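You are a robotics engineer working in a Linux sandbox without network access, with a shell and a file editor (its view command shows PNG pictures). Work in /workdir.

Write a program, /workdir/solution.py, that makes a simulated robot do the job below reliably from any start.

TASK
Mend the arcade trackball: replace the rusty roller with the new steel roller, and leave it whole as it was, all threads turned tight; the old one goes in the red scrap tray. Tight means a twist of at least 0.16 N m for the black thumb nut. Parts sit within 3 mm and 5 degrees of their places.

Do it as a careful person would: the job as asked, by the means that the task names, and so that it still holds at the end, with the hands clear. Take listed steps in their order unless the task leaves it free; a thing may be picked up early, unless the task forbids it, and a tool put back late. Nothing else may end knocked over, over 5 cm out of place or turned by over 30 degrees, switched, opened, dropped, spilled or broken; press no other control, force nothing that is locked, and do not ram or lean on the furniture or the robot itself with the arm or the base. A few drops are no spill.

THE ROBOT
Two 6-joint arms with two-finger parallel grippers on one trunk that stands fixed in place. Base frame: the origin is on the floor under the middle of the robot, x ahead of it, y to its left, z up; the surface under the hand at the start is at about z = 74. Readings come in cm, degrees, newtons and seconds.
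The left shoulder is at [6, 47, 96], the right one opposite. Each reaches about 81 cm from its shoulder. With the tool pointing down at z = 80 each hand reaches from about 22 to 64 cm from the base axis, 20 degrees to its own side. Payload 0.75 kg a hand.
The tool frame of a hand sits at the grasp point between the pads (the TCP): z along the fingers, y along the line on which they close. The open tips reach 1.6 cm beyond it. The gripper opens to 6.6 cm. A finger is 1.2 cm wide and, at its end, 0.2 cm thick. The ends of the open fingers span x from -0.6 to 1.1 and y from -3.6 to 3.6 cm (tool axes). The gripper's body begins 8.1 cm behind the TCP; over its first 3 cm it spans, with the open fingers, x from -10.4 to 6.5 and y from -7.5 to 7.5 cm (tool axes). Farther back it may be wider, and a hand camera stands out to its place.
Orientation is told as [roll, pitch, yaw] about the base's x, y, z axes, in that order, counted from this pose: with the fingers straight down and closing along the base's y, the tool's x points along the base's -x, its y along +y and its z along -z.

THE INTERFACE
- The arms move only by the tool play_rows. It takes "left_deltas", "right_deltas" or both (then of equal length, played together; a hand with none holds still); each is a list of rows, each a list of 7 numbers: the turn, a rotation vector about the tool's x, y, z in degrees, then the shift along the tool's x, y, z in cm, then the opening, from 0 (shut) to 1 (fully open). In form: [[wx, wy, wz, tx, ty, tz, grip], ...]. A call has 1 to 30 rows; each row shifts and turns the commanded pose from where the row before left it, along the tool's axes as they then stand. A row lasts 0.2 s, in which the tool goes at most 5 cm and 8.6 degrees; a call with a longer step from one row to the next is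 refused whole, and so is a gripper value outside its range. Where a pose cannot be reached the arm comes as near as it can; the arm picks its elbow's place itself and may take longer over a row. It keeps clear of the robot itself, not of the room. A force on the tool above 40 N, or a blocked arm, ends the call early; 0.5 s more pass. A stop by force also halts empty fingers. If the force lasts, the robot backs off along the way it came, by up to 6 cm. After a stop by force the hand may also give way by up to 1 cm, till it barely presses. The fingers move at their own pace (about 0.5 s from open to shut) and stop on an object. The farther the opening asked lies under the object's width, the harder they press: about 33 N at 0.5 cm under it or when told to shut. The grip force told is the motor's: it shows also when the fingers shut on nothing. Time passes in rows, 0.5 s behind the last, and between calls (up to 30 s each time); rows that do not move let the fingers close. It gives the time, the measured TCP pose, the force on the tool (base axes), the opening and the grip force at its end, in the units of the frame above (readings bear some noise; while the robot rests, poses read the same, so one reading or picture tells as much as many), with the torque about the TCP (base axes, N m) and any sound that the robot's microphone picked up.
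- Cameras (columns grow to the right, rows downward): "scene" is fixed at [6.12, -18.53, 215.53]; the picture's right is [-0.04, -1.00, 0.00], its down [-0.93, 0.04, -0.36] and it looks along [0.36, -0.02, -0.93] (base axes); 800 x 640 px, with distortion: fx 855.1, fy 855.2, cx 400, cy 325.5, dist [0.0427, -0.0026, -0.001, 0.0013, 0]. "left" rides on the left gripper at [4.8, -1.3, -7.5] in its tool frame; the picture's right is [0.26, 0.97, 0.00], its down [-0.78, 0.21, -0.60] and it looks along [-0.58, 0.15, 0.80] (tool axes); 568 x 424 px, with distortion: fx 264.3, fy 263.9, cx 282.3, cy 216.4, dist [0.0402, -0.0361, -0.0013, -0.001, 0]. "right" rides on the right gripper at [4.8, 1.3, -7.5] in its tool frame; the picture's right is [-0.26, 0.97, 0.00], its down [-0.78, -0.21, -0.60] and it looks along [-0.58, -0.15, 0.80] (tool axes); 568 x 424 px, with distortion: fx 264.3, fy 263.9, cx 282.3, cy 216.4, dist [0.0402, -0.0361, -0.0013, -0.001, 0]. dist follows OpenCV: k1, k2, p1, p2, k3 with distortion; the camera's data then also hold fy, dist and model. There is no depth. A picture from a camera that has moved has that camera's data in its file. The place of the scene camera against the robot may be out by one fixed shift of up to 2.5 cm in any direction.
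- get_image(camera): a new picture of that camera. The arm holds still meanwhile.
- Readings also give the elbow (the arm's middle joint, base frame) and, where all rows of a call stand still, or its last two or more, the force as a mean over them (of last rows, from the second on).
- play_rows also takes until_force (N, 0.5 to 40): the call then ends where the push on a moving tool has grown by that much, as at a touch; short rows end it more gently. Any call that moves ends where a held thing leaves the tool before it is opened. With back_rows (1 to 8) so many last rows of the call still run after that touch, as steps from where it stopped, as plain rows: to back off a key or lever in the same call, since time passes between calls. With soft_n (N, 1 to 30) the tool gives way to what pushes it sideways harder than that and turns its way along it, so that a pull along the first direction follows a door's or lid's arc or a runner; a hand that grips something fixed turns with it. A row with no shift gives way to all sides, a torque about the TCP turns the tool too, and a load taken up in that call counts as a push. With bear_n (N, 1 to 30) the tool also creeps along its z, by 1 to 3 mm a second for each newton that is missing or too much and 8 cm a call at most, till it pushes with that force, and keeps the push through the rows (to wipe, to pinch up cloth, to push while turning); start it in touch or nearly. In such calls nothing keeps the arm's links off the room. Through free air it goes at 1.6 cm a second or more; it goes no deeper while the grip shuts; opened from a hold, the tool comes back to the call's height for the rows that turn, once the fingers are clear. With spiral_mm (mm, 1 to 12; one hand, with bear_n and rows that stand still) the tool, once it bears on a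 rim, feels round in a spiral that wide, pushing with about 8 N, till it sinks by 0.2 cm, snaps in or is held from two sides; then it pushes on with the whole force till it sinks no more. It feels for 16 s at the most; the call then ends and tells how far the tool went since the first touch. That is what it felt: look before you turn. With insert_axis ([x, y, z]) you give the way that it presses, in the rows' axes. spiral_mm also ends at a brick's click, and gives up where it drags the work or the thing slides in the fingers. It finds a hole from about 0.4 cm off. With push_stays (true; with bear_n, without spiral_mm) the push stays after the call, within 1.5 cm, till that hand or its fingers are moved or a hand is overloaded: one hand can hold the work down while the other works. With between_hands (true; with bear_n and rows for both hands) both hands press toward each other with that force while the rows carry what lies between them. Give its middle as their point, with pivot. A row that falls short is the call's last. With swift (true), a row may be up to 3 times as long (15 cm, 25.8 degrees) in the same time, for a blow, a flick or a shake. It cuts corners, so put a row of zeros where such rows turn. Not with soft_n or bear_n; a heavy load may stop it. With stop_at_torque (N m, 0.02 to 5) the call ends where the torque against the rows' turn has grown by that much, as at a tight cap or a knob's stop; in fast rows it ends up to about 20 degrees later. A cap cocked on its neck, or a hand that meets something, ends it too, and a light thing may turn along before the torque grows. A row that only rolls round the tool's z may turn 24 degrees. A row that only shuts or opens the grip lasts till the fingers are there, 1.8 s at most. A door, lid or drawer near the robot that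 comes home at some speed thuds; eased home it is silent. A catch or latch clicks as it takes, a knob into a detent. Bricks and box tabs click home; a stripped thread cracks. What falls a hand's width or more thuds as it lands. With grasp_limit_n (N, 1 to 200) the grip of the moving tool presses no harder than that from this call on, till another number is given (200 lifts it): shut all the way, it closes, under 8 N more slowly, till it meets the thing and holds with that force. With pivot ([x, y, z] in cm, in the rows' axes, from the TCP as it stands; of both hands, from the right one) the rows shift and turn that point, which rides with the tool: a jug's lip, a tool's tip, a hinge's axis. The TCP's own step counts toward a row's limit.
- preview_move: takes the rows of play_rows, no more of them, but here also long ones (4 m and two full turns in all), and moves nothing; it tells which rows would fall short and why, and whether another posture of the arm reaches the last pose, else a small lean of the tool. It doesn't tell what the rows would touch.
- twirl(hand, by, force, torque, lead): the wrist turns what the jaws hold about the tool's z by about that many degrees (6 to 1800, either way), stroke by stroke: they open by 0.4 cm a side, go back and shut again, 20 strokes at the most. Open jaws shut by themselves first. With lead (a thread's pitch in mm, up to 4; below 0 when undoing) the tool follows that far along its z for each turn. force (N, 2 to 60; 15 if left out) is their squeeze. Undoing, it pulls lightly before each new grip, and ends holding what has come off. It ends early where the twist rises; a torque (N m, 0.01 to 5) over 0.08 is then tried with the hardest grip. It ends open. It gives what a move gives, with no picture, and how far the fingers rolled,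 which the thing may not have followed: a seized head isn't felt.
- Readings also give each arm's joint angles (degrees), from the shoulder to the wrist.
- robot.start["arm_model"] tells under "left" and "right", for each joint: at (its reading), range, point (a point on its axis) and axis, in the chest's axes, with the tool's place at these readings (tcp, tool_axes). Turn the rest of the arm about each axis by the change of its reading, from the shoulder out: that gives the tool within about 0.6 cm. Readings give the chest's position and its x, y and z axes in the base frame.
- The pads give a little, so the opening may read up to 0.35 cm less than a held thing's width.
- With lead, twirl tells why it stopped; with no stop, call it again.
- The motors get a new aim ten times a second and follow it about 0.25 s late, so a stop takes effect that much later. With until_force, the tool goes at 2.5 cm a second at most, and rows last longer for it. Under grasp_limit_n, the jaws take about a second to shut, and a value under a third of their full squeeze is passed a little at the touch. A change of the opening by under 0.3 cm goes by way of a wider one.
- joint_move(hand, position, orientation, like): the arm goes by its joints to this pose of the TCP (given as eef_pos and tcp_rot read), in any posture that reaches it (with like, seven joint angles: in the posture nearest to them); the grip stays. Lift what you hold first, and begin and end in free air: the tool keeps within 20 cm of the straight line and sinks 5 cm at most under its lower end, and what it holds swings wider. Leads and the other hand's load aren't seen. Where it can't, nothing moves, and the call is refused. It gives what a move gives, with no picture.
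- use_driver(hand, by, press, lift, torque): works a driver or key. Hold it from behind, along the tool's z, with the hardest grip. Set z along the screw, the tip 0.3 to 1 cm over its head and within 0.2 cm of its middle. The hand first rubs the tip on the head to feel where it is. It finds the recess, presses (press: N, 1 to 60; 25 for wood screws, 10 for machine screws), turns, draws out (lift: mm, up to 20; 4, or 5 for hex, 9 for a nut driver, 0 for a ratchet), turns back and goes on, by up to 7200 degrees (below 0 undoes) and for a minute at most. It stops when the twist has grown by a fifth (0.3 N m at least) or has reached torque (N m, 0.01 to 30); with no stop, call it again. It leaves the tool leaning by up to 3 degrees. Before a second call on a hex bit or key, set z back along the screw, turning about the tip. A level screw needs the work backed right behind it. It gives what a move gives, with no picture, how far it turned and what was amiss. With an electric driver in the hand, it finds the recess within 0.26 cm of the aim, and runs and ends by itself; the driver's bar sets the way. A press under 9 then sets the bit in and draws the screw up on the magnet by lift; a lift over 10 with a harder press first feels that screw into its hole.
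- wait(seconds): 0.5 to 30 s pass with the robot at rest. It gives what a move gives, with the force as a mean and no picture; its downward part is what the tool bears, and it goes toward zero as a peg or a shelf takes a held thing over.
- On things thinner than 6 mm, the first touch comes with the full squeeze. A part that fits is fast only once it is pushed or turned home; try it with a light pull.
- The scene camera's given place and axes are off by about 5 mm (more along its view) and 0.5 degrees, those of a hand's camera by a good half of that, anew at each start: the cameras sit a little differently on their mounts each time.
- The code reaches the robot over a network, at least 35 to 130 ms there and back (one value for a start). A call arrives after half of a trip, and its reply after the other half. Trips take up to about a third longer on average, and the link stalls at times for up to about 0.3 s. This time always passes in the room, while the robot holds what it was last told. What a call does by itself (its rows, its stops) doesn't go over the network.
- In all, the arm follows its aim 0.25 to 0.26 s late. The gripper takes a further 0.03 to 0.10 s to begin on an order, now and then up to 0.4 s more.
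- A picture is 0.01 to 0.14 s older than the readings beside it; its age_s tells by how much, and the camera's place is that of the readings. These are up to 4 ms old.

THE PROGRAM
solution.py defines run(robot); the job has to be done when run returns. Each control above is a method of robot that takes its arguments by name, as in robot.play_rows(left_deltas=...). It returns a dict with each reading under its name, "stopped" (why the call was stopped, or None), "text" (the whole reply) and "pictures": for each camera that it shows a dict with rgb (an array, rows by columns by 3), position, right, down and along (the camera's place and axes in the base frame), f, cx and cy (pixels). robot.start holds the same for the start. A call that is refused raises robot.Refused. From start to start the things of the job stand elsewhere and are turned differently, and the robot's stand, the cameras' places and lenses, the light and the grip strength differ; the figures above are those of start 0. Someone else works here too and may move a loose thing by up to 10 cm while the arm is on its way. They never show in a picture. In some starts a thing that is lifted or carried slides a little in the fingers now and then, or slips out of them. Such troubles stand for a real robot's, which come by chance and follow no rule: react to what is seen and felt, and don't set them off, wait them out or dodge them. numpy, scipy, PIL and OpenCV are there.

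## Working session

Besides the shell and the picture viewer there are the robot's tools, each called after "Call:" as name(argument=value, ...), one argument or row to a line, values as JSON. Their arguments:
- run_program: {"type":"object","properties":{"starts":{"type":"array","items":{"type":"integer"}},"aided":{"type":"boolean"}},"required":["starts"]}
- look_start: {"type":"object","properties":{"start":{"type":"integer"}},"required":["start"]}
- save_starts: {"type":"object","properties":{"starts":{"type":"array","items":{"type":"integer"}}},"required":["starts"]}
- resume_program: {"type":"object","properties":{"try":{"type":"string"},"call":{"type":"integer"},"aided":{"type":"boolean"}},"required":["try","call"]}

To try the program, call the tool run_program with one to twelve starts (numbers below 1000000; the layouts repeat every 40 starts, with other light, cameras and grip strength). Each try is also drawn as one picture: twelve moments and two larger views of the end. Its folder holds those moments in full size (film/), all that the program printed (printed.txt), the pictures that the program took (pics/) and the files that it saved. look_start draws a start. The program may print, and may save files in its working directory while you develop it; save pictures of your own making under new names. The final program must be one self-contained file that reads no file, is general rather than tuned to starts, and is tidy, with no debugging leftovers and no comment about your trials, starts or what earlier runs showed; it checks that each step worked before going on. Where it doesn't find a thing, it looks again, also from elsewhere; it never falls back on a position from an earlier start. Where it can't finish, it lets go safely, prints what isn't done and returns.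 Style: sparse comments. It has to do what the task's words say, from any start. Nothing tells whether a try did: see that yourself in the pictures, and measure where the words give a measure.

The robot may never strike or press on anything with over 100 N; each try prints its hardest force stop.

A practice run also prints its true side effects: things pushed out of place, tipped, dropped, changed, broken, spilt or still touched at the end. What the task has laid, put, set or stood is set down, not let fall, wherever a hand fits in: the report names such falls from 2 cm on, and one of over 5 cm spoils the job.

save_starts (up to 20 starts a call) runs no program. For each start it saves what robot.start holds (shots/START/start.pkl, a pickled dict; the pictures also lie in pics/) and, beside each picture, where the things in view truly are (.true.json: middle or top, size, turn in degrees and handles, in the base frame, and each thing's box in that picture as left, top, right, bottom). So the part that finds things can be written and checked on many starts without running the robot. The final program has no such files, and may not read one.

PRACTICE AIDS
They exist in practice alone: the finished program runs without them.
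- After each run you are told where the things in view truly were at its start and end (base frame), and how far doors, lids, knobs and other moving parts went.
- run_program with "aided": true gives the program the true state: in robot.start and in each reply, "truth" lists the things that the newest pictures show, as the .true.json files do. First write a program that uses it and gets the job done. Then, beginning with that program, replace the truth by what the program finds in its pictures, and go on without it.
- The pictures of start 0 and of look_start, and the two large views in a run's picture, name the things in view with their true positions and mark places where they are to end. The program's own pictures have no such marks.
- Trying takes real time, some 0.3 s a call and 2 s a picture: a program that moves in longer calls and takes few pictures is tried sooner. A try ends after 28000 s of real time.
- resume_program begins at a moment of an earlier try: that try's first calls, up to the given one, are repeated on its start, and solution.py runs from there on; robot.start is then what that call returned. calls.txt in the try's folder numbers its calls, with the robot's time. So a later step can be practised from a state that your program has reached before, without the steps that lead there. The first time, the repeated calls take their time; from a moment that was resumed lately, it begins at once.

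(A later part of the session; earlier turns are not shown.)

```bash
cd /workdir && cat src/d_arm.py src/e_bench.py
```

```text
# ---------------------------------------------------------------- arms

JOINTS = [0, 1, 3, 4, 5, 6]
TOUCH = 7
# The hand must stay ahead of, or above, this edge of the room that the robot's stand needs.
STAND_FRONT, STAND_TOP = 25, 91
SLACK = np.array([0.08, 1.2, 0.22, 0, 0, 0])
# Spread of the unknowns between readings and truth: joint zeros, the arm's foot, the tool.
ERROR_SPREAD = np.array([1, 1, 1, 3, 3, 3, 0.3, 0.3, 2, 3, 3, 3, 0.25, 0.25, 0.25, 0.07, 0.07, 0.12])


class Arm:
    """One arm, calibrated by its own camera and driven with its joints' friction made up for."""

    def __init__(self, robot, side):
        self.robot, self.side = robot, side
        model, start = robot.start['arm_model'][side], robot.start
        chest = frame(start['chest position'], turn(turn_of(np.array(start['chest axes']).T)))
        self.axes = np.array([unit(chest[:3, :3] @ model['axis'][j]) for j in JOINTS])
        self.points = apply(chest, np.array(model['point'])[JOINTS])
        self.zero, self.limits = np.array(model['at'])[JOINTS], np.array(model['range'])[JOINTS]
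        self.tool = chest @ frame(model['tcp'], turn(turn_of(np.array(model['tool_axes']).T)))
        shoulder, elbow, wrist = self.points[[1, 2, 4]]
        self.span = norm(elbow - shoulder) + norm(wrist - elbow)
        self.hand_length = norm(self.tool[:3, 3] - wrist)
        self.base, self.errors, self.mount = HOME, np.zeros(len(ERROR_SPREAD)), CAMERA_MOUNT[side]
        self.opening, self.load, self.hold = FULL_OPENING, None, None
        self.take(start)
        self.aim, self.goal, self.play = self.q, self.q, np.zeros(6)

    def chain(self, q):
        """Tool pose and Jacobian in the base frame."""
        T, axes, points = HOME, [], []
        for axis, point, angle in zip(self.axes, self.points, q - self.zero):
            axes.append(T[:3, :3] @ axis)
            points.append(apply(T, point))
            R = turn(axis * angle)
            T = T @ frame(point - R @ point, R)
        T = T @ self.tool
        return T, np.r_[np.transpose(axes), np.radians(np.cross(axes, T[:3, 3] - points)).T]

    def solve(self, goal, q, damping=1e-5):
        for _ in range(12):
            T, J = self.chain(q)
            step = np.linalg.solve(J.T @ J + damping * np.eye(6), J.T @ gap(goal, T))
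            q = q + step * min(1, 15 / max(np.abs(step).max(), 1e-9))
            if np.abs(step).max() < 0.005:
                break
        return q

    def pose_of(self, q, errors=None):
        errors = self.errors if errors is None else errors
        return twist(errors[6:12]) @ self.base @ self.chain(q + errors[:6])[0] @ twist(errors[12:])

    def joints_for(self, pose, q):
        return self.solve(inv(self.foot) @ pose @ inv(twist(self.errors[12:])), q + self.errors[:6]) - self.errors[:6]

    @property
    def foot(self):
        return twist(self.errors[6:12]) @ self.base

    @property
    def pose(self):
        return self.pose_of(self.q)

    @property
    def shoulder(self):
        return apply(self.foot, self.points[1])

    def bearing(self, point):
        return heading(point - self.shoulder)

    def wrist(self, pose):
        return pose[..., :3, 3] - pose[..., :3, 2] * self.hand_length

    def spare_reach(self, pose):
        """How much farther the wrist could go; low down, the shoulder meets its stop before the arm is straight."""
        way = self.wrist(pose) - self.shoulder
        return self.span - norm(way, axis=-1) - 0.18 * np.maximum(2 - way[..., 2], 0)

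    def clears_stand(self, points, margin=0):
        points = apply(inv(self.foot), points)
        return (points[..., 0] > STAND_FRONT + margin) | (points[..., 2] > STAND_TOP)

    def attitude(self, pose):
        """The tool's lean (a rotation vector) and its roll away from the arm's plane."""
        lean = swing(-Z, pose[:3, 2])
        return lean, wrap(heading(-turn(-lean) @ pose[:3, 0]) - self.bearing(self.wrist(pose)))

    def strain(self, poses):
        """How awkward each of an array of tool poses is; infinite if it is out of reach."""
        spare = self.spare_reach(poses)
        lean = np.degrees(np.arccos(np.clip(-poses[..., 2, 2], -1, 1)))
        roll = np.abs(wrap(heading(-poses[..., :3, 0]) - self.bearing(self.wrist(poses))))
        strain = lean + lean ** 2 / 50 + roll / 40 + 25 * np.maximum(2.2 - spare, 0)
        within = (spare > 1) & (spare < self.span - 24) & (roll < 160) & self.clears_stand(poses[..., :3, 3])
        return np.where(within, strain, np.inf)

    def take(self, reply):
        side = self.side
        R = Rotation.from_euler('xyz', reply[side + '_tcp_rot'], degrees=True).as_matrix() @ FINGERS_DOWN
        q = np.array(reply[side + '_joint angles'], float)[JOINTS]
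        T, J = self.chain(q)
        trust = np.array([1, 1, 1, 50, 50, 50])
        miss = gap(frame(reply[side + '_eef_pos'], R), T)
        self.q = q + np.linalg.solve(J.T * trust @ J + 0.3 * np.eye(6), J.T @ (trust * miss))
        self.width, self.reply = reply[side + '_width'], reply
        self.support, self.torque = reply[side + '_contact_force'][2], reply[side + '_wrist_torque'][2]

    def slack(self, q):
        """Half the range over which each joint's aim can move while friction holds the joint."""
        slack = SLACK.copy()
        slack[1] *= np.interp(norm((self.wrist(self.chain(q)[0]) - self.points[1])[:2]), (20, 60), (0.6, 1))
        return slack

    def drive(self, path, rest=1, touching=False, **options):
        """Takes the joints through a list of angles."""
        aimed, rows = self.chain(self.aim)[0], []
        grip = float(np.clip(self.opening / FULL_OPENING, 0, 1))
        if not np.all(np.abs(np.diff([self.goal, *path], axis=0)) < 30):
            raise Stuck(f'the {self.side} arm has no smooth way to its goal')
        for goal in path:
            slack = self.slack(goal)
            play = np.clip(self.play + 12 * (goal - self.goal), -slack, slack)
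            self.aim, self.goal, self.play = self.aim + goal - self.goal + play - self.play, goal, play
            step = inv(aimed) @ self.chain(self.aim)[0]
            aimed, spin, shift = aimed @ step, turn_of(step[:3, :3]), step[:3, 3]
            parts = int(max(norm(spin) / 8.5, norm(shift) / 4.9)) + 1
            rows += [[*(spin / parts).tolist(), *(turn(-spin * k / parts) @ shift / parts).tolist(), grip]
                     for k in range(parts)]
        rows += [[0.0] * 6 + [grip]] * rest
        for first in range(0, len(rows), 30):
            self.take(self.robot.play_rows(**{self.side + '_deltas': rows[first:first + 30]}, **options))
            if self.reply['stopped'] or 'out of reach' in self.reply['text']:
                self.aim, self.goal, self.play = self.q, self.q, np.zeros(6)
                self.check_load()
                raise Mishap(f"the {self.side} arm stopped short: {self.reply['stopped'] or 'out of reach'}")
            self.check_load()
        if not touching:
            slack = self.slack(self.goal)
            self.play = np.clip(self.play + 3 * (self.q - self.goal) * (np.abs(self.play) < slack), -slack, slack)
            self.goal = self.q

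    def check_load(self):
        thing = self.load
        if thing:
            thing.pose = self.pose @ self.hold
            if self.width < thing.width - 0.6 or 'left the tool' in str(self.reply['stopped']):
                self.load = None
                raise Mishap(f'the {thing.name} slipped out of the fingers')

    def fine_joints_for(self, pose, q):
        """Like joints_for, but the sticky shoulder stays and the hand tips a little about its jaws instead."""
        def miss(q):
            off = inv(pose) @ self.pose_of(q)
            return np.r_[turn_of(off[:3, :3]) * [0.04, 0.015, 0.04], apply(off, PINCH) - PINCH]

        free = np.delete(np.eye(6), 1, axis=0)
        for _ in range(3):
            now = miss(q)
            J = np.transpose([miss(q + e) - now for e in free * 0.01]) / 0.01
            q = q - np.linalg.lstsq(J, now, rcond=None)[0] @ free
        return q

    def follow(self, poses, fine=False, **options):
        path = [self.goal]
        for pose in poses:
            path.append((self.fine_joints_for if fine else self.joints_for)(pose, path[-1]))
        return self.drive(path[1:], **options)

    def drawn_in(self, pose, spare):
        inward = unit((self.shoulder - self.wrist(pose)) * [1, 1, 0])
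        return frame(inward * max(0.0, 1.1 * (spare - self.spare_reach(pose)))) @ pose

    def line(self, start, goal, pace=2.5):
        """Poses on the way to a goal, turning the wrist the way round that its joint allows."""
        (lean0, roll0), (lean1, roll1) = self.attitude(start), self.attitude(goal)
        yaw0 = self.bearing(self.wrist(start)) + roll0
        yaw1 = yaw0 + roll1 - roll0 + wrap(self.bearing(self.wrist(goal)) - self.bearing(self.wrist(start)))
        way = goal[:3, 3] - start[:3, 3]
        count = int(max(norm(way) / pace, np.hypot(yaw1 - yaw0, norm(lean1 - lean0)) / 7)) + 1
        poses = []
        for share in np.arange(1, count + 1) / count:
            R = turn(lean0 + (lean1 - lean0) * share) @ hand_axes(yaw0 + (yaw1 - yaw0) * share)
            poses.append(self.drawn_in(frame(start[:3, 3] + way * share, R), 0.7))
        return poses

    def move(self, *goals, pace=2.5, **options):
        poses = [self.pose_of(self.goal)]
        for goal in goals:
            poses += self.line(poses[-1], goal, pace)
        return self.follow(poses[1:], **options)

    def settle(self, goal, within=0.06, tries=8, fine=False):
        """Creeps to a nearby goal, unless something bears the hand."""
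        for _ in range(tries):
            near = norm((apply(goal, PINCH) - apply(self.pose, PINCH)) * [1, 1, 0.5]) < within
            aligned = fine or norm(gap(goal, self.pose)[:3]) < 1.2 + 4 * within
            if near and aligned or self.support > TOUCH:
                break
            q = self.joints_for(goal, self.q)
            if fine or abs(q - self.q)[1] < 0.9:
                q = self.q + 0.7 * (self.fine_joints_for(goal, self.q) - self.q)
            # The controller ignores tiny steps unless a wiggle of the wrist goes with them.
            self.drive([q + [0, 0, 0, 0, 0, 1.5], q])

    def go(self, goal, within, pace, tries=8):
        self.move(goal, pace=pace)
        self.settle(goal, within, tries)

    def grip(self, opening, **options):
        self.opening = opening
        self.drive([], rest=3, touching=True, **options)
        return self.width

    def look(self):
        self.drive([], rest=2, touching=True)
        view = View(self.robot.get_image(camera=self.side)['pictures'][self.side])
        view.q, view.width = self.q, self.width
        return self.place_camera(view)

    def place_camera(self, view):
        view.T = self.pose_of(view.q) @ self.mount
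        view.blind[:] = 0
        for corners, side in itertools.product((FINGER, KNUCKLE), (-1, 1)):
            pixels = view.project((corners + Y * view.width / 2) * [1, side, 1], self.mount)
            cv2.fillConvexPoly(view.blind, cv2.convexHull(np.clip(pixels, -9999, 9999).astype(np.int32)), 1)
        view.blind = cv2.dilate(view.blind, np.ones((7, 7), np.uint8))
        return view

    def viewpoint(self, point, distance, yaw, pitch=0.0):
        """A pose from which the camera has a point just ahead of the fingertips, leaning if it must."""
        local = self.mount[:3, 3] + unit(np.array([2.2, 0, 1.6]) - self.mount[:3, 3]) * distance
        outward = np.cross(unit((point - self.shoulder) * [1, 1, 0]), Z)
        for lean in range(0, 42, 2):
            pose = hand_at(point, turn(outward * lean) @ hand_axes(yaw, pitch), local)
            if self.spare_reach(pose) > 1.5:
                break
        return self.drawn_in(pose, 1.5)

    def fit_mount(self, views):
        """Finds how the camera sits on the hand from the outline of the open fingers."""
        nominal, view = CAMERA_MOUNT[self.side], views[0]
        light = np.mean([np.log(np.minimum(v.smooth.max(2), 150) + 25) for v in views], axis=0)
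        points, ahead, sides = [], [], []
        for side in (-1, 1):
            for a, b, shares in ((ROOT_BACK, TIP_BACK, np.linspace(0.15, 0.95, 24)),
                                 (TIP_BACK, TIP_FRONT, np.linspace(0.25, 0.75, 6)),
                                 (TIP_OUTER, ROOT_OUTER, np.linspace(0.06, 0.6, 16))):
                for share in shares:
                    points.append((a + (b - a) * share + Y * view.width / 2) * [1, side, 1])
                    ahead.append(points[-1] + (b - a) * [0.01, 0.01 * side, 0.01])
                    sides.append([side, -side])
        x = np.zeros(6)
        for reach in (24, 16, 10, 6, 4, 3):
            pixels = view.project(points, nominal @ twist(x))
            along = view.project(ahead, nominal @ twist(x)) - pixels
            normals = along[:, ::-1] * sides / norm(along, axis=1)[:, None]
            steps = np.arange(-reach - 1, reach + 1.1, 0.25)
            profile = sample(light, pixels[:, None] + normals[:, None] * steps[:, None])
            found = pixels + normals * steps[4:-4][(profile[:, 8:] - profile[:, :-8]).argmax(1)][:, None]
            x = robust_fit(lambda x: 2 * ((view.project(points, nominal @ twist(x)) - found) * normals).sum(1),
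                           x, np.array([0.3, 0.3, 0.3, 0.25, 0.25, 0.4]), reach / 1.5)
        self.mount = nominal @ twist(x)

    def fit_to_marks(self, marks):
        """Fits the arm's errors to (view, point, pixel) sightings."""
        def residuals(errors):
            return np.concatenate([view.project(point, self.pose_of(view.q, errors) @ self.mount) - pixel
                                   for view, point, pixel in marks]) * 4

        for scale in (400, 60, 16):
            self.errors = robust_fit(residuals, self.errors, ERROR_SPREAD * max(1, scale / 16), scale)

    def fit_to_edges(self, views, things, board):
        """Fits the arm's errors and the board's place to the edges seen. Gives the share of them that fits."""
        def bodies(x):
            return [(thing.shapes, thing.pose) for thing in things] + [(board.shapes, board.pose @ flat((*x[-2:], 0), x[-3]))]

        def residuals(x):
            cameras, poses = [self.pose_of(view.q, x[:-3]) @ self.mount for view in views], bodies(x)
            return np.concatenate([((views[v].project(apply(poses[b][1], points), cameras[v]) - pixels) * normals).sum(1)
                                   for v, b, (points, pixels, normals, _) in matches])

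        x = np.r_[self.errors, 0, 0, 0]
        for reach in (10, 7, 5, 3, 2):
            matches = [(v, b, self.place_camera(view).edges(shapes, T, reach, bodies(x)))
                       for v, view in enumerate(views) for b, (shapes, T) in enumerate(bodies(x))]
            x = robust_fit(residuals, x, np.r_[ERROR_SPREAD / 2, 0.5, 0.5, 0.5], reach / 2, steps=2)
            self.errors = x[:-3]
        share = (np.abs(residuals(x)) < 1.5).sum() / max(sum(match[2][3] for match in matches), 1)
< truncated lines 292-449 >
...g)[2, 3] if fixed else self.level(points, thing) + perch

        fixed, found = self.holds_assembly(thing), []
        for perch in (0,) if fixed else thing.perches:
            found += search(views, thing.signs, centre, reach, level, thing.yaws, self.bodies(thing, *self.assembly * fixed))
        found.sort(key=lambda place: -place[0])
        return [(score, pose @ thing.resting) for score, pose in found[:6] if score > 0.08]

    def fit(self, thing, views, guess, freedom):
        fits = [fit_part(views, thing.shapes, guess, freedom, self.bodies(), reaches)
                for reaches in ((14, 8, 5, 3, 2), (4, 3, 2))]
        return max(fits, key=lambda fit: fit[1])

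    def track(self, thing, views):
        """Corrects a thing's pose by a little. Tells whether it was seen there."""
        pose, share = self.fit(thing, views, thing.pose, SLIDING)
        if share > GOOD_FIT:
            self.note(thing, pose)
        return share > GOOD_FIT

    def inspect(self, thing, guess):
        """Looks for a thing from three sides near a guessed pose. Gives the views if it is found."""
        for _ in range(2):
            point, arm = guess[:3, 3], self.nearest(guess[:3, 3])
            distance = 13 + thing.shapes[0].half.max()
            views = [self.look_at(arm, point, distance, roll) for roll in (70, 0, -70)]
            for view in views:
                self.chart.add_view(view)
            leads = [(0.7, guess), *[(0.3, pose) for pose in thing.errand], *self.spot(thing, views, point, 12)]
            freedom = SLIDING if thing in self.assembly else thing.freedom
            fits = [(score, *self.fit(thing, views, pose, freedom)) for score, pose in leads]
            _, guess, share = max(fits, key=lambda fit: fit[0] * max(fit[2] - GOOD_FIT, 0))
            if share < GOOD_FIT:
                break
            if norm(guess[:3, 3] - point) < 3:
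                thing.pose = guess if thing.pose is None else thing.pose
                self.note(thing, guess)
                self.chart.add_thing(thing)
                return views
        return None

    def find(self, thing, guesses=None):
        """Gets a thing's exact pose, searching ever more widely if it is not where it should be."""
        def leads():
            yield from [thing.pose] if guesses is None else guesses
            centre = (HOME if thing.pose is None else thing.pose)[:3, 3] * [1, 1, 0]
            for spread in (9, 25):
                views = [self.scene()]
                for point in (centre + [x * 8, y * spread, 0] for y in (1, 0, -1) for x in (-1, 1)):
                    views.append(self.look_at(self.nearest(point), point, 26, 0, -10))
                yield from (pose for _, pose in self.spot(thing, views, centre, 2 * spread))

        for guess in leads():
            views = self.inspect(thing, guess)
            if views:
                return views
        raise Stuck(f'the {thing.name} was not found')

    def look_round(self):
        """Makes sure that the loose parts still lie where they were last seen."""
        for thing in (self.cover, self.ball, self.new, self.nut):
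            point = thing.pose[:3, 3]
            if thing not in self.assembly and not self.track(thing, [self.look_at(self.nearest(point), point, 18)]):
                self.find(thing)

    # ---- moving about

    def room(self, points, *without):
        """Distance of points from the nearest known thing."""
        flat_points = points.reshape(-1, 3)
        room = np.full(len(flat_points), 9.0)
        for shapes, T in self.bodies(*without):
            local = apply(inv(T), flat_points)
            near = np.flatnonzero((np.abs(local - shapes[0].centre) < shapes[0].half.max() + 4).all(1))
            for shape in shapes:
                if shape.solid:
                    room[near] = np.minimum(room[near], shape.distance(local[near]))
        return room.reshape(points.shape[:-1])

    def is_free(self, arm, poses, margin=1.2):
        points = hand_points(max(arm.width, arm.opening))
        if arm.load:
            points = np.r_[points, apply(arm.hold, arm.load.surface())]
        points = apply_each(poses, points)
        return min(self.room(points, arm.load).min(), points[..., 2].min() - CLUTTER_HEIGHT) > margin

    def park(self, arm, ahead=PARKED_AHEAD):
        goal = frame(arm.shoulder + arm.base[:3, :3] @ [ahead, -0.15 * arm.points[1][1], 7], arm.base[:3, :3] @ hand_axes(0))
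        if arm is self.working:
            self.travel(arm, goal)
            self.working = None
        else:
            arm.move(goal)

    def travel(self, arm, goal):
        """Goes up just high enough to pass over everything, across, and down to the goal."""
        if self.working not in (None, arm):
            self.park(self.working)
        self.working, start = arm, arm.pose
        for level in np.arange(min(start[2, 3], goal[2, 3]), 32, 0.7):
            up, over = (raised(pose, max(level - pose[2, 3], 0)) for pose in (start, goal))
            if self.is_free(arm, [up, *arm.line(up, over, 1.0)]):
                break
        arm.move(up, over, goal, pace=1.2 if arm.load else 2.5)

    def look_at(self, arm, point, distance, roll=0, pitch=0):
        arm.opening = FULL_OPENING
        for farther in range(20):
            pose = arm.viewpoint(point, distance + farther, arm.bearing(point) + roll, pitch)
            if self.is_free(arm, pose, 1.5) and arm.clears_stand(pose[:3, 3], -2):
                break
        try:
            self.travel(arm, pose)
        except Mishap as mishap:
            print(f'Looking from elsewhere, because {mishap}.')
        return arm.look()

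    # ---- choosing how to hold things and where to put them

    def costs(self, arm, thing, tools, limit=TOO_AWKWARD):
        """How awkward and how cramped each of an array of tool poses is."""
        def least_room(tools):
            points = apply_each(tools, hand_points(thing.opening))
            height = points[..., 2] - self.ground(points)
            unknown = np.maximum(self.chart.room(points), height - CLUTTER_HEIGHT)
            return np.min([self.room(points, thing), height + 0.15, unknown], axis=(0, 2))

        costs = arm.strain(tools)
        possible = costs < limit
        if possible.any():
            costs[possible] += 150 * np.maximum(0.35 - least_room(tools[possible]), 0)
        return costs

    def stance(self, arm, thing, pose, hold):
        """The best tool pose that has a thing, held in this way, at a pose."""
        tools = pose @ thing.spins @ inv(hold)
        costs = self.costs(arm, thing, tools)
        if costs.min() > TOO_AWKWARD + 20:
            raise Mishap(f'the {arm.side} hand cannot get at the {thing.name} there')
        return tools[costs.argmin()]

    def grasp_costs(self, thing, pose):
        """The cost of each arm (rows) holding a thing at a pose by each of its grasps (columns)."""
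        grasps, penalties = (np.array(column, float) for column in zip(*thing.grasps))
        costs = np.full((len(self.arms), len(grasps)), float(TOO_AWKWARD))
        for (arm, best), spin in itertools.product(zip(self.arms, costs), thing.spins):
            best[:] = np.minimum(best, self.costs(arm, thing, pose @ spin @ grasps, best))
        return costs + penalties / 2

    def choose(self, thing, *costs):
        """The arm and the hold that suit all these grasp costs best."""
        total = np.where(np.max(costs, axis=0) < TOO_AWKWARD, sum(costs), np.inf)
        if np.isinf(total.min()):
            raise Stuck(f'neither hand can take the {thing.name} where it has to go')
        arm, grasp = np.unravel_index(total.argmin(), total.shape)
        return self.arms[arm], inv(thing.grasps[grasp][0])

    def free_spot(self, thing, near, yaw, arms):
        """A resting pose close to a point, in easy reach of the arms, with room for fingers all round."""
        spots = np.array(list(itertools.product(range(-40, 41), range(-40, 41), [0.0])))
        spots[:, 2] = self.ground(spots)
        outline = apply(flat((0, 0, 0), yaw), thing.surface(2)) * [1, 1, 0] + Z * 0.5
        reach = np.array([norm((spots - arm.shoulder)[:, :2], axis=1) for arm in arms])
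        off_board = (spots[:, 2] < 0) * 3 * norm(outline, axis=1).max()
        costs = norm(spots - near, axis=1) + 5 * np.maximum(np.abs(reach - 43) - 13, 0).max(0) + off_board
        for spot in spots[np.argsort(costs + 500 * ~arms[0].clears_stand(spots, 3))]:
            if self.chart.room(spot + outline).min() > 2 and self.room(spot + outline, thing).min() > 3.5 \
                    and (self.level(spot + outline + 1.5 * np.sign(outline), thing) == spot[2]).all():
                return flat(spot, yaw) @ thing.resting
        raise Stuck(f'there is no free place for the {thing.name}')

    def spare_seat(self, thing):
        point = thing.pose[:3, 3] * [1, 1, 0]
        return inv(self.board.pose) @ self.free_spot(thing, point, heading(thing.pose[:3, 0]), [self.nearest(point)])

    # ---- handling

    def standoff(self, pose, depth):
        """A tool pose drawn back along the fingers by a depth, or until they have room to open."""
        fingers = np.vstack([hand_points(opening) for opening in np.linspace(0, FULL_OPENING, 5)])
        while depth < 12 and self.room(apply(pose, fingers - Z * depth)).min() < 0.8:
            depth += 0.5
        return pose @ frame(Z * -depth)

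    def reach_for(self, arm, thing, hold, guide=None):
        """Brings the open fingers round a thing, checking on the way where it (or its guide) is."""
        guide = guide or thing
        grasp = inv(thing.pose) @ self.stance(arm, thing, thing.pose, hold)
        arm.opening = FULL_OPENING
        self.travel(arm, self.standoff(thing.pose @ grasp, 5))
        for depth in (-1.8, 0):
            if not self.track(guide, [arm.look()]):
                raise Mishap(f'the {guide.name} is not where it was')
            arm.grip(thing.opening)
            arm.go(thing.pose @ grasp @ frame(Z * depth), 0.08, pace=0.4 - depth / 4)
        return grasp

    def pick(self, arm, thing, hold):
        self.reach_for(arm, thing, hold)
        if abs(arm.grip(0, grasp_limit_n=FULL_GRIP) - thing.width) > 0.3:
            thing.shun(hold)
            raise Mishap(f'the fingers missed the {thing.name}')
        arm.load, arm.hold = thing, inv(arm.pose) @ thing.pose
        arm.move(raised(arm.pose, 1.5), pace=0.4)

    def check_hold(self, arm, view):
        """Sees how the load really sits in the fingers."""
        thing, pivot = arm.load, arm.pose @ frame(PINCH)
        fits = []
        for angle, slide in itertools.product((0, -15, 15, -35, 35), (0, 0.5)):
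            guess = pivot @ twist([0, angle, 0, 0, 0, slide]) @ inv(pivot) @ arm.pose @ arm.hold
            fits.append(fit_part([view], thing.shapes, guess, PINCHED, self.bodies(), pivot=pivot))
        pose, share = max(fits, key=lambda fit: fit[1] + 0.15 * (fit is fits[0]))
        if share > GOOD_FIT:
            thing.pose, arm.hold = pose, inv(arm.pose) @ pose

    def hover(self, arm, host, seat, height):
        """Brings the load exactly over a seat. Gives the tool pose that would have it seated."""
        thing = arm.load
        self.travel(arm, raised(self.stance(arm, thing, host.pose @ seat, arm.hold), height + 2))
        for _ in range(2):
            view = arm.look()
            self.check_hold(arm, view)
            if host is not self.board and len(view.outline(host.shapes, host.pose, self.bodies())[0]) > 40:
                if not self.track(host, [view]):
                    raise Mishap(f'the {host.name} is not where it was')
            tool = self.stance(arm, thing, host.pose @ seat, arm.hold)
            arm.go(raised(tool, height), 0.05, pace=0.6)
        return tool

    def release(self, arm, opening):
        arm.load = None
        arm.grip(max(opening, arm.width))
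        arm.move(self.standoff(arm.pose, 3.5), pace=0.7)

    def place(self, arm, host, seat):
        thing = arm.load
        tool = self.hover(arm, host, seat, 1.4)
        arm.go(raised(tool, 0.08), 0.11, pace=0.25, tries=3)
        self.release(arm, thing.opening)
        thing.pose = host.pose @ seat

    def let_go(self):
        """Empties the working hand: a load is set down at a free place."""
        arm = self.working
        if self.held:
            self.place(arm, self.board, self.spare_seat(self.held))
        elif arm and arm.opening < FULL_OPENING:
            self.release(arm, arm.width + 0.8)

    def persist(self, attempt, *things):
        """Repeats an attempt until it succeeds; after a mishap it lets go and finds the things anew."""
        upset = False
        for _ in range(TRIES):
            try:
                if upset:
                    self.let_go()
                    for thing in things:
                        if thing is not self.board and not self.is_covered(thing):
                            self.find(thing)
                upset = False
                if attempt():
                    return
            except Mishap as mishap:
                print(f'Trying again, because {mishap}.')
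                upset = True
        raise Stuck(f'{TRIES} tries failed')

    def route(self, thing, host, seat):
        """Arm, hold, host and seat for a thing's next move: straight there, or first to where it can be taken anew."""
        goal = host.pose @ seat
        here, there = self.grasp_costs(thing, thing.pose), self.grasp_costs(thing, goal)
        if isinstance(thing, Roller) and (here + there).min() > here.min() + there.min() + 35:
            middle = (self.right.shoulder + self.left.shoulder) / 2 + self.right.base[:3, :3] @ X * 35
            goal = self.free_spot(thing, middle * [1, 1, 0], heading(goal[:3, 0]), self.arms)
            host, seat, there = self.board, inv(self.board.pose) @ goal, self.grasp_costs(thing, goal)
        return (*self.choose(thing, here, there), host, seat)

    def bring(self, thing, host, seat, within):
        """Moves a thing onto a seat of a host, until it is seen to sit there."""
        def attempt():
            target = host, seat
            if self.is_covered(host):
                self.set_aside(thing)
                self.find(host)
            if not self.held:
                arm, hold, *target = self.route(thing, host, seat)
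                thing.errand = thing.pose, host.pose @ seat
                self.pick(arm, thing, hold)
            self.place(self.working, *target)
            views = self.find(thing)
            if target[0] is self.tray:
                self.find(host)
            elif target[0] is self.housing:
                self.track(host, views)
            return thing.distance_from(host.pose @ seat) < within

        self.unmount(thing)
        self.persist(attempt, thing, host)
        thing.errand = ()

    def set_aside(self, thing):
        self.bring(thing, self.board, self.spare_seat(thing), 2.5)
```

```bash
cd /workdir && cat src/f_job.py
```

```text
# ---------------------------------------------------------------- the job

THREAD_PITCH, THREAD_TURNS = 0.1, 5.7
GENTLE_GRIP = 15
# Twists in N m. The joints' friction adds to the reading, so more than the asked 0.16 is wanted:
# the peak twist once, or the firm twist over some degrees if something slips.
SEAT_TWIST, FIRM_TWIST, PEAK_TWIST = 0.16, 0.25, 0.42


class Swivel:
    """A hand that swings to and fro about the nut's axis; `middle` is its pose at angle zero in the nut's frame."""

    def __init__(self, arm, nut, middle):
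        self.arm, self.nut, self.middle, self.angle = arm, nut, middle, 0
        lean = norm(swing(-Z, middle[:3, 2]))
        self.limit = np.interp(lean, (0, 4, 10, 20), (70, 50, 38, 27))

    def pose(self, angle, height=0.0):
        return self.nut.pose @ flat(Z * height, angle) @ self.middle

    def to(self, angle, height=0.0, touching=True):
        angles = np.linspace(self.angle, angle, int(abs(angle - self.angle) / 7) + 2)[1:]
        self.arm.follow([self.pose(between, height) for between in angles], fine=True, touching=touching)
        self.angle = angle

    def regrip(self, angle, force):
        self.arm.grip(Nut.opening)
        self.to(angle, touching=False)
        self.arm.settle(self.pose(angle), 0.1, tries=4, fine=True)
        if abs(self.arm.grip(0, grasp_limit_n=force) - Nut.width) > 0.3:
            raise Mishap('the fingers missed the thumb nut')
        self.arm.hold = inv(self.arm.pose) @ self.nut.pose


class Job(Bench):
    """Takes the trackball apart, swaps the roller and puts it together again."""
    turns = 0.0
    empty_seat = None

    def on_stud(self, turns):
        return raised(self.cover.pose @ Cover.nut_seat, np.clip(turns, 0, THREAD_TURNS) * THREAD_PITCH)

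    def nut_is_on(self):
        if self.nut.distance_from(self.on_stud(self.turns)) > 0.5:
            self.unmount(self.nut)
        return self.nut in self.assembly

    def nut_hold(self, *poses):
        poses = raised(self.on_stud(0), 1), *poses
        return self.choose(self.nut, *[self.grasp_costs(self.nut, pose) for pose in poses])

    def reach_nut(self):
        self.nut.pose = self.on_stud(self.turns)
        arm, hold = self.nut_hold()
        return Swivel(arm, self.nut, self.reach_for(arm, self.nut, hold, self.cover))

    def strokes(self, way):
        """Turns the nut about once round, up (1) or down (-1) its thread, pausing after each stroke."""
        hand = self.reach_nut()
        for _ in range(int(np.ceil(170 / hand.limit))):
            hand.regrip(-way * hand.limit, FULL_GRIP if way > 0 and self.turns < 0.2 else GENTLE_GRIP)
            self.turns += way * hand.limit / 180
            self.nut.pose = self.on_stud(self.turns)
            hand.to(way * hand.limit)
            yield hand
        self.release(hand.arm, Nut.opening)

    def comes_free(self, arm):
        """Pulls lightly on the held nut and watches whether the cover stays behind."""
        def over_cover():
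            return apply(inv(self.fit(self.cover, [arm.look()], self.cover.pose, TUMBLING)[0]) @ arm.pose, PINCH)[2]

        arm.grip(0, grasp_limit_n=FULL_GRIP)
        before, start, joints = over_cover(), arm.pose, arm.goal
        for lift in np.arange(0.3, 1.8, 0.15):
            arm.follow([raised(start, lift)], fine=True, touching=True)
            if (arm.pose - start)[2, 3] > 0.4:
                break
        if over_cover() - before > 0.25:
            self.unmount(self.nut)
            arm.load = self.nut
        else:
            arm.drive([joints], touching=True)
        return arm.load is self.nut

    def loosen_nut(self):
        while self.nut_is_on():
            if self.turns > 2 * THREAD_TURNS:
                raise Stuck('the thumb nut does not come off')
            if self.turns > THREAD_TURNS - 1.2:
                self.look_round()
            for hand in self.strokes(1):
                if self.turns > THREAD_TURNS and self.comes_free(hand.arm):
                    break
        return True

    def start_nut(self, offset):
        """Presses the nut on the stud and turns it. Tells whether the thread has taken."""
        if not self.held:
            arm, hold = self.nut_hold(self.nut.pose)
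            self.pick(arm, self.nut, hold)
        arm = self.working
        tool = self.hover(arm, self.cover, frame(offset + Z * THREAD_TURNS * THREAD_PITCH) @ Cover.nut_seat, 1)
        loose = Nut()
        loose.pose = tool @ arm.hold
        hand = Swivel(arm, loose, inv(arm.hold))
        hand.angle = min(hand.limit, 45)
        arm.go(hand.pose(hand.angle, 0.4), 0.04, pace=0.4)
        for height in (0.1, -0.2, -0.5):
            hand.to(hand.angle, height)
        hand.to(-hand.angle, -0.5)
        arm.load = None
        if self.comes_free(arm):
            return False
        self.release(arm, Nut.opening)
        self.turns = THREAD_TURNS - 0.2
        self.mount(self.nut, self.cover, inv(self.cover.pose) @ self.on_stud(self.turns))
        return True

    def wrench(self):
        """Turns the nut on in small steps with the hardest grip. Tells whether it has come tight."""
        hand, firm, tight = self.reach_nut(), 0, False
        hand.regrip(min(hand.limit, 30), FULL_GRIP)
        while not tight and hand.angle > -hand.limit:
            hand.to(hand.angle - (1 if hand.arm.torque > SEAT_TWIST else 2.5))
            firm += hand.arm.torque > FIRM_TWIST
            tight = hand.arm.torque > PEAK_TWIST or firm > 8
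        self.release(hand.arm, Nut.opening)
        return tight

    def tighten_nut(self):
        """Runs the nut down with a grip that slips before it is tight, tightens it and sees if it is down."""
        while self.turns > 0.3:
            for hand in self.strokes(-1):
                if hand.arm.torque > SEAT_TWIST and self.turns < 1:
                    self.turns = 0
        if not any(self.wrench() and self.wrench() for _ in range(20)):
            raise Stuck('the thumb nut does not come tight')
        pose, share = self.fit(self.nut, self.find(self.cover), self.on_stud(0), TUMBLING)
        if share < GOOD_FIT:
            raise Mishap('the thumb nut is not where it was')
        self.turns = (pose - self.on_stud(0))[2, 3] / THREAD_PITCH
        return self.turns < 3

    def unscrew_nut(self):
        self.persist(self.loosen_nut, self.cover, self.nut)
        self.set_aside(self.nut)

    def screw_nut(self):
        offsets = itertools.cycle([np.zeros(3)] * 2 + circle(0.15, 0, 4) + circle(0.25, 0, 6))
        self.persist(lambda: (self.nut_is_on() or any(self.start_nut(next(offsets)) for _ in range(3)))
                     and self.tighten_nut(), self.cover, self.nut)

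    def rest_ball(self):
        if norm((self.new.pose - self.ring.pose)[:2, 3]) < 9:
            self.set_aside(self.new)
        self.bring(self.ball, self.ring, Ring.seat, 0.5)

    def scrap_roller(self):
        views = self.find(self.housing)
        body = np.linspace(-X, X, 9) * 1.5
        rust = [colour_at(views, 'rust', apply(self.housing.pose @ seat, body)).mean() for seat in Housing.roller_seats]
        if max(rust) < 0.3:
            raise Stuck('neither roller looks rusty')
        self.empty_seat = Housing.roller_seats[np.argmax(rust)]
        self.mount(self.sound, self.housing, Housing.roller_seats[np.argmin(rust)])
        self.mount(self.old, self.housing, self.empty_seat)
        yaw = heading((inv(self.tray.pose) @ self.old.pose)[:3, 0])
        self.bring(self.old, self.tray, flat(Z * Tray.deck, yaw) @ Roller.resting, 3)

    def make_room(self):
        """Draws the open housing a little away from the new roller if it is in the hand's way."""
        pose, shift = self.housing.pose, frame(self.housing.pose[:3, 0] * -1.8)
        costs = []
        for place in (shift @ pose, pose):
            self.note(self.housing, place)
            costs.append(self.grasp_costs(self.new, self.new.pose).min())
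        if costs[0] < costs[1] - 25 and norm((shift @ pose)[:2, 3]) < 3:
            arm, hold = self.choose(self.housing, self.grasp_costs(self.housing, pose))
            self.reach_for(arm, self.housing, hold)
            arm.grip(0, grasp_limit_n=FULL_GRIP)
            arm.move(shift @ arm.pose, pace=0.2)
            self.release(arm, Housing.opening)
            self.note(self.housing, shift @ self.housing.pose)
        return True

    def seat_roller(self):
        self.persist(self.make_room, self.housing)
        self.install(self.new, self.empty_seat)

    def install(self, thing, seat):
        self.find(self.housing)
        self.bring(thing, self.housing, seat, 0.25)
        self.mount(thing, self.housing, seat)

    def steps(self):
        return [('find the parts', self.survey),
                ('take off the thumb nut', self.unscrew_nut),
                ('take off the cover', lambda: self.set_aside(self.cover)),
                ('take out the ball', self.rest_ball),
                ('put the rusty roller in the scrap tray', self.scrap_roller),
                ('seat the new roller', self.seat_roller),
                ('seat the ball', lambda: self.install(self.ball, Housing.ball_seat)),
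                ('seat the cover', lambda: self.install(self.cover, Housing.cover_seat)),
                ('screw the thumb nut tight', self.screw_nut)]

    def clear_hands(self):
        self.let_go()
        if self.working:
            self.park(self.working)


def run(robot):
    job = Job(robot)
    steps = job.steps()
    try:
        while steps:
            steps[0][1]()
            print('Done:', steps.pop(0)[0])
            job.look_round()
    except (Stuck, robot.Refused) as trouble:
        print(f'Stopped, because {trouble}. Not done:', '; '.join(name for name, _ in steps))
    try:
        job.clear_hands()
    except (Stuck, robot.Refused) as trouble:
        print(f'The hands could not be drawn back, because {trouble}.')
```

```bash
cd /workdir && sed -n 288,297p src/d_arm.py && sed -n 1,155p src/e_bench.py
```

```text
                       for v, view in enumerate(views) for b, (shapes, T) in enumerate(bodies(x))]
            x = robust_fit(residuals, x, np.r_[ERROR_SPREAD / 2, 0.5, 0.5, 0.5], reach / 2, steps=2)
            self.errors = x[:-3]
        share = (np.abs(residuals(x)) < 1.5).sum() / max(sum(match[2][3] for match in matches), 1)
        board.pose = bodies(x)[-1][1]
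        for view in views:
            self.place_camera(view)
        return share



# ---------------------------------------------------------------- the bench

CLUTTER_HEIGHT = 2.2
PARKED_AHEAD = 20
TOO_AWKWARD = 130
GOOD_FIT = 0.42


class Bench:
    """Knows where things are, and moves them about without touching others."""

    def __init__(self, robot):
        self.robot = robot
        self.right, self.left = self.arms = Arm(robot, 'right'), Arm(robot, 'left')
        self.board, self.tray, self.ring, self.housing = Board(), Tray(), Ring(), Housing()
        self.cover, self.ball, self.nut = Cover(), Ball(), Nut()
        self.old, self.new = Roller('rusty roller', 'rust'), Roller('new roller', 'steel')
        self.sound = Roller('sound roller', 'steel')
        self.things = [self.tray, self.ring, self.housing, self.cover, self.ball, self.nut, self.old, self.new, self.sound]
        self.assembly = [self.housing]
        self.working = self.scene_camera = self.chart = None

    @property
    def held(self):
        return self.working and self.working.load

    def bodies(self, *without):
        return [(thing.shapes, thing.pose) for thing in self.things if thing.pose is not None and thing not in without]

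    def ground(self, points):
        inside = (np.abs(apply(inv(self.board.pose), points)[..., :2]) < self.board.shapes[0].half[:2]).all(-1)
        return np.where(inside, 0, -self.board.thickness)

    def level(self, points, *without):
        """Height of the ground under points, or of the deck of a thing that stands there."""
        level = self.ground(points)
        for thing in self.things:
            if thing.deck is not None and thing.pose is not None and thing not in without:
                outer = thing.shapes[0]
                over = (np.abs(apply(inv(thing.pose), points) - outer.centre) < outer.half)[..., :2].all(-1)
                level = np.where(over, np.maximum(level, thing.pose[2, 3] + thing.deck), level)
        return level

    def holds_assembly(self, thing):
        return thing in self.assembly and thing.deck is not None

    def is_covered(self, thing):
        lid = {self.housing: self.cover, self.ring: self.ball}.get(thing)
        return lid is not None and norm((lid.pose - thing.pose)[:2, 3]) < 4

    def note(self, thing, pose):
        """Records where a thing is; assembled parts shift together."""
        shift = pose @ inv(thing.pose)
        for other in self.assembly if self.holds_assembly(thing) else [thing]:
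            other.pose = shift @ other.pose

    def mount(self, thing, host, seat):
        thing.pose = host.pose @ seat
        self.assembly.append(thing)

    def unmount(self, thing):
        self.assembly = [part for part in self.assembly if part is not thing]

    def nearest(self, point):
        return min(self.arms, key=lambda arm: (arm.load is None, norm(point - arm.shoulder)))

    # ---- getting to know the place

    def scene(self, earlier=None, ahead=PARKED_AHEAD):
        """A view from the fixed camera; an earlier picture fills in what the dark arms hide."""
        for arm in self.arms:
            self.park(arm, ahead)
        picture = dict(self.robot.get_image(camera='scene')['pictures']['scene'])
        if earlier:
            hidden = 0.85 * np.max(earlier['rgb'], axis=2) > np.max(picture['rgb'], axis=2)
            picture['rgb'] = np.where(hidden[..., None], earlier['rgb'], picture['rgb'])
        view = View(picture)
        if self.scene_camera is not None:
            view.T = self.scene_camera
        return view

    def find_trackball(self):
        """Gives a view that shows the closed trackball, and its cover's pose in the robot's base frame."""
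        picture, table = self.robot.start['pictures']['scene'], lambda _: TABLE_HEIGHT + Board.thickness
        for ahead, enough in ((PARKED_AHEAD, 0.6), (36, 0.5), (50, GOOD_FIT)):
            view = self.scene(picture, ahead)
            score, pose = search([view], TRACKBALL_SIGNS, (45, 0), 45, table, range(0, 360, 6), step=0.4)[0]
            pose, share = fit_part([view], Cover.shapes, pose @ Housing.cover_seat, SLIDING, reaches=(8, 5, 3, 2))
            if score > 0.1 and share > enough:
                return view, pose
            picture = view.lens
        raise Stuck('the trackball was not found')

    def survey(self):
        scene, pose = self.find_trackball()
        self.right.base = self.left.base = Housing.cover_seat @ inv(pose)
        self.scene_camera = scene.T = self.right.base @ scene.T
        self.housing.pose = HOME
        self.mount(self.ball, self.housing, Housing.ball_seat)
        self.mount(self.cover, self.housing, Housing.cover_seat)
        self.mount(self.nut, self.cover, Cover.nut_seat)
        pose = search([scene], Board.signs, (0, 0), 30, lambda _: 0, Board.yaws, step=0.5)[0][1]
        self.board.pose = fit_part([scene], Board.shapes, pose, SLIDING, self.bodies(), (8, 5, 3, 2))[0]
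        self.park(self.left)
        views = [*self.calibrate(self.right, [((3, -14, 0), 27, 50, 0), ((8, -24, 0), 27, -20, -15),
                                              ((-8, -12, 0), 26, -20, -10)]),
                 *self.calibrate(self.left, [((5, 14, 0), 25, -40, 0), ((3, 28, 0), 27, 20, -15),
                                             ((-8, 12, 0), 24, 20, -10)])]
        self.chart = Chart(self.ground)
        self.chart.add_thing(self.housing)
        for view in views:
            self.chart.add_view(view)
        for thing in (self.tray, self.ring, self.new):
            self.find(thing, [pose for _, pose in self.spot(thing, [scene, *views], (0, 0), 42)])

    def calibrate(self, arm, surroundings):
        """Looks at the closed trackball from many sides to learn how the arm's readings are off."""
        top, mirror = np.array([0, 0, 6.8]), 1 if arm is self.right else -1
        stations = [(top, distance, roll * mirror, pitch) for distance, roll, pitch in
                    ((24, -20, 0), (20, 45, 0), (19, -75, 0), (16, -130, 0), (16, -20, 15), (16, 120, -5))]
        views, marks = [], []
        for point, distance, roll, pitch in stations + surroundings:
            view = self.look_at(arm, np.array(point, float), distance, roll, pitch)
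            views.append(view)
            arm.fit_mount(views)
            if len(views) <= 3:
                marks += self.sight_trackball(arm.place_camera(view), top)
                arm.fit_to_marks(marks)
            if len(views) == 3:
                arm.fit_to_edges(views, self.assembly, self.board)
        if arm.fit_to_edges(views, self.assembly, self.board) < 0.5:
            raise Stuck(f'the pictures of the {arm.side} hand do not agree with its readings')
        return views

    def sight_trackball(self, view, top):
        expected, scale = view.project(top), view.pixels_per_cm(top)
        area = np.pi * (2.3 * scale) ** 2
        balls = [c for c, a in view.blobs('yellow') if 0.3 * area < a < 2.5 * area and norm(c - expected) < 130]
        marks = [(view, top, pixel) for pixel in balls[:1]]
        for bar in Cover.bars * len(marks):
            point = apply(self.cover.pose, bar.centre)
            near = view.project(point) + balls[0] - expected
            marks += [(view, point, c) for c, _ in view.blobs('orange', area / 10) if norm(c - near) < 2.5 * scale][:1]
        return marks

    # ---- finding things

    def spot(self, thing, views, centre, reach):
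        """Places where a thing seems to lie, with their scores, best first."""
        def level(points):
            return (thing.pose - thing.resting)[2, 3] if fixed else self.level(points, thing) + perch

        fixed, found = self.holds_assembly(thing), []
        for perch in (0,) if fixed else thing.perches:
```

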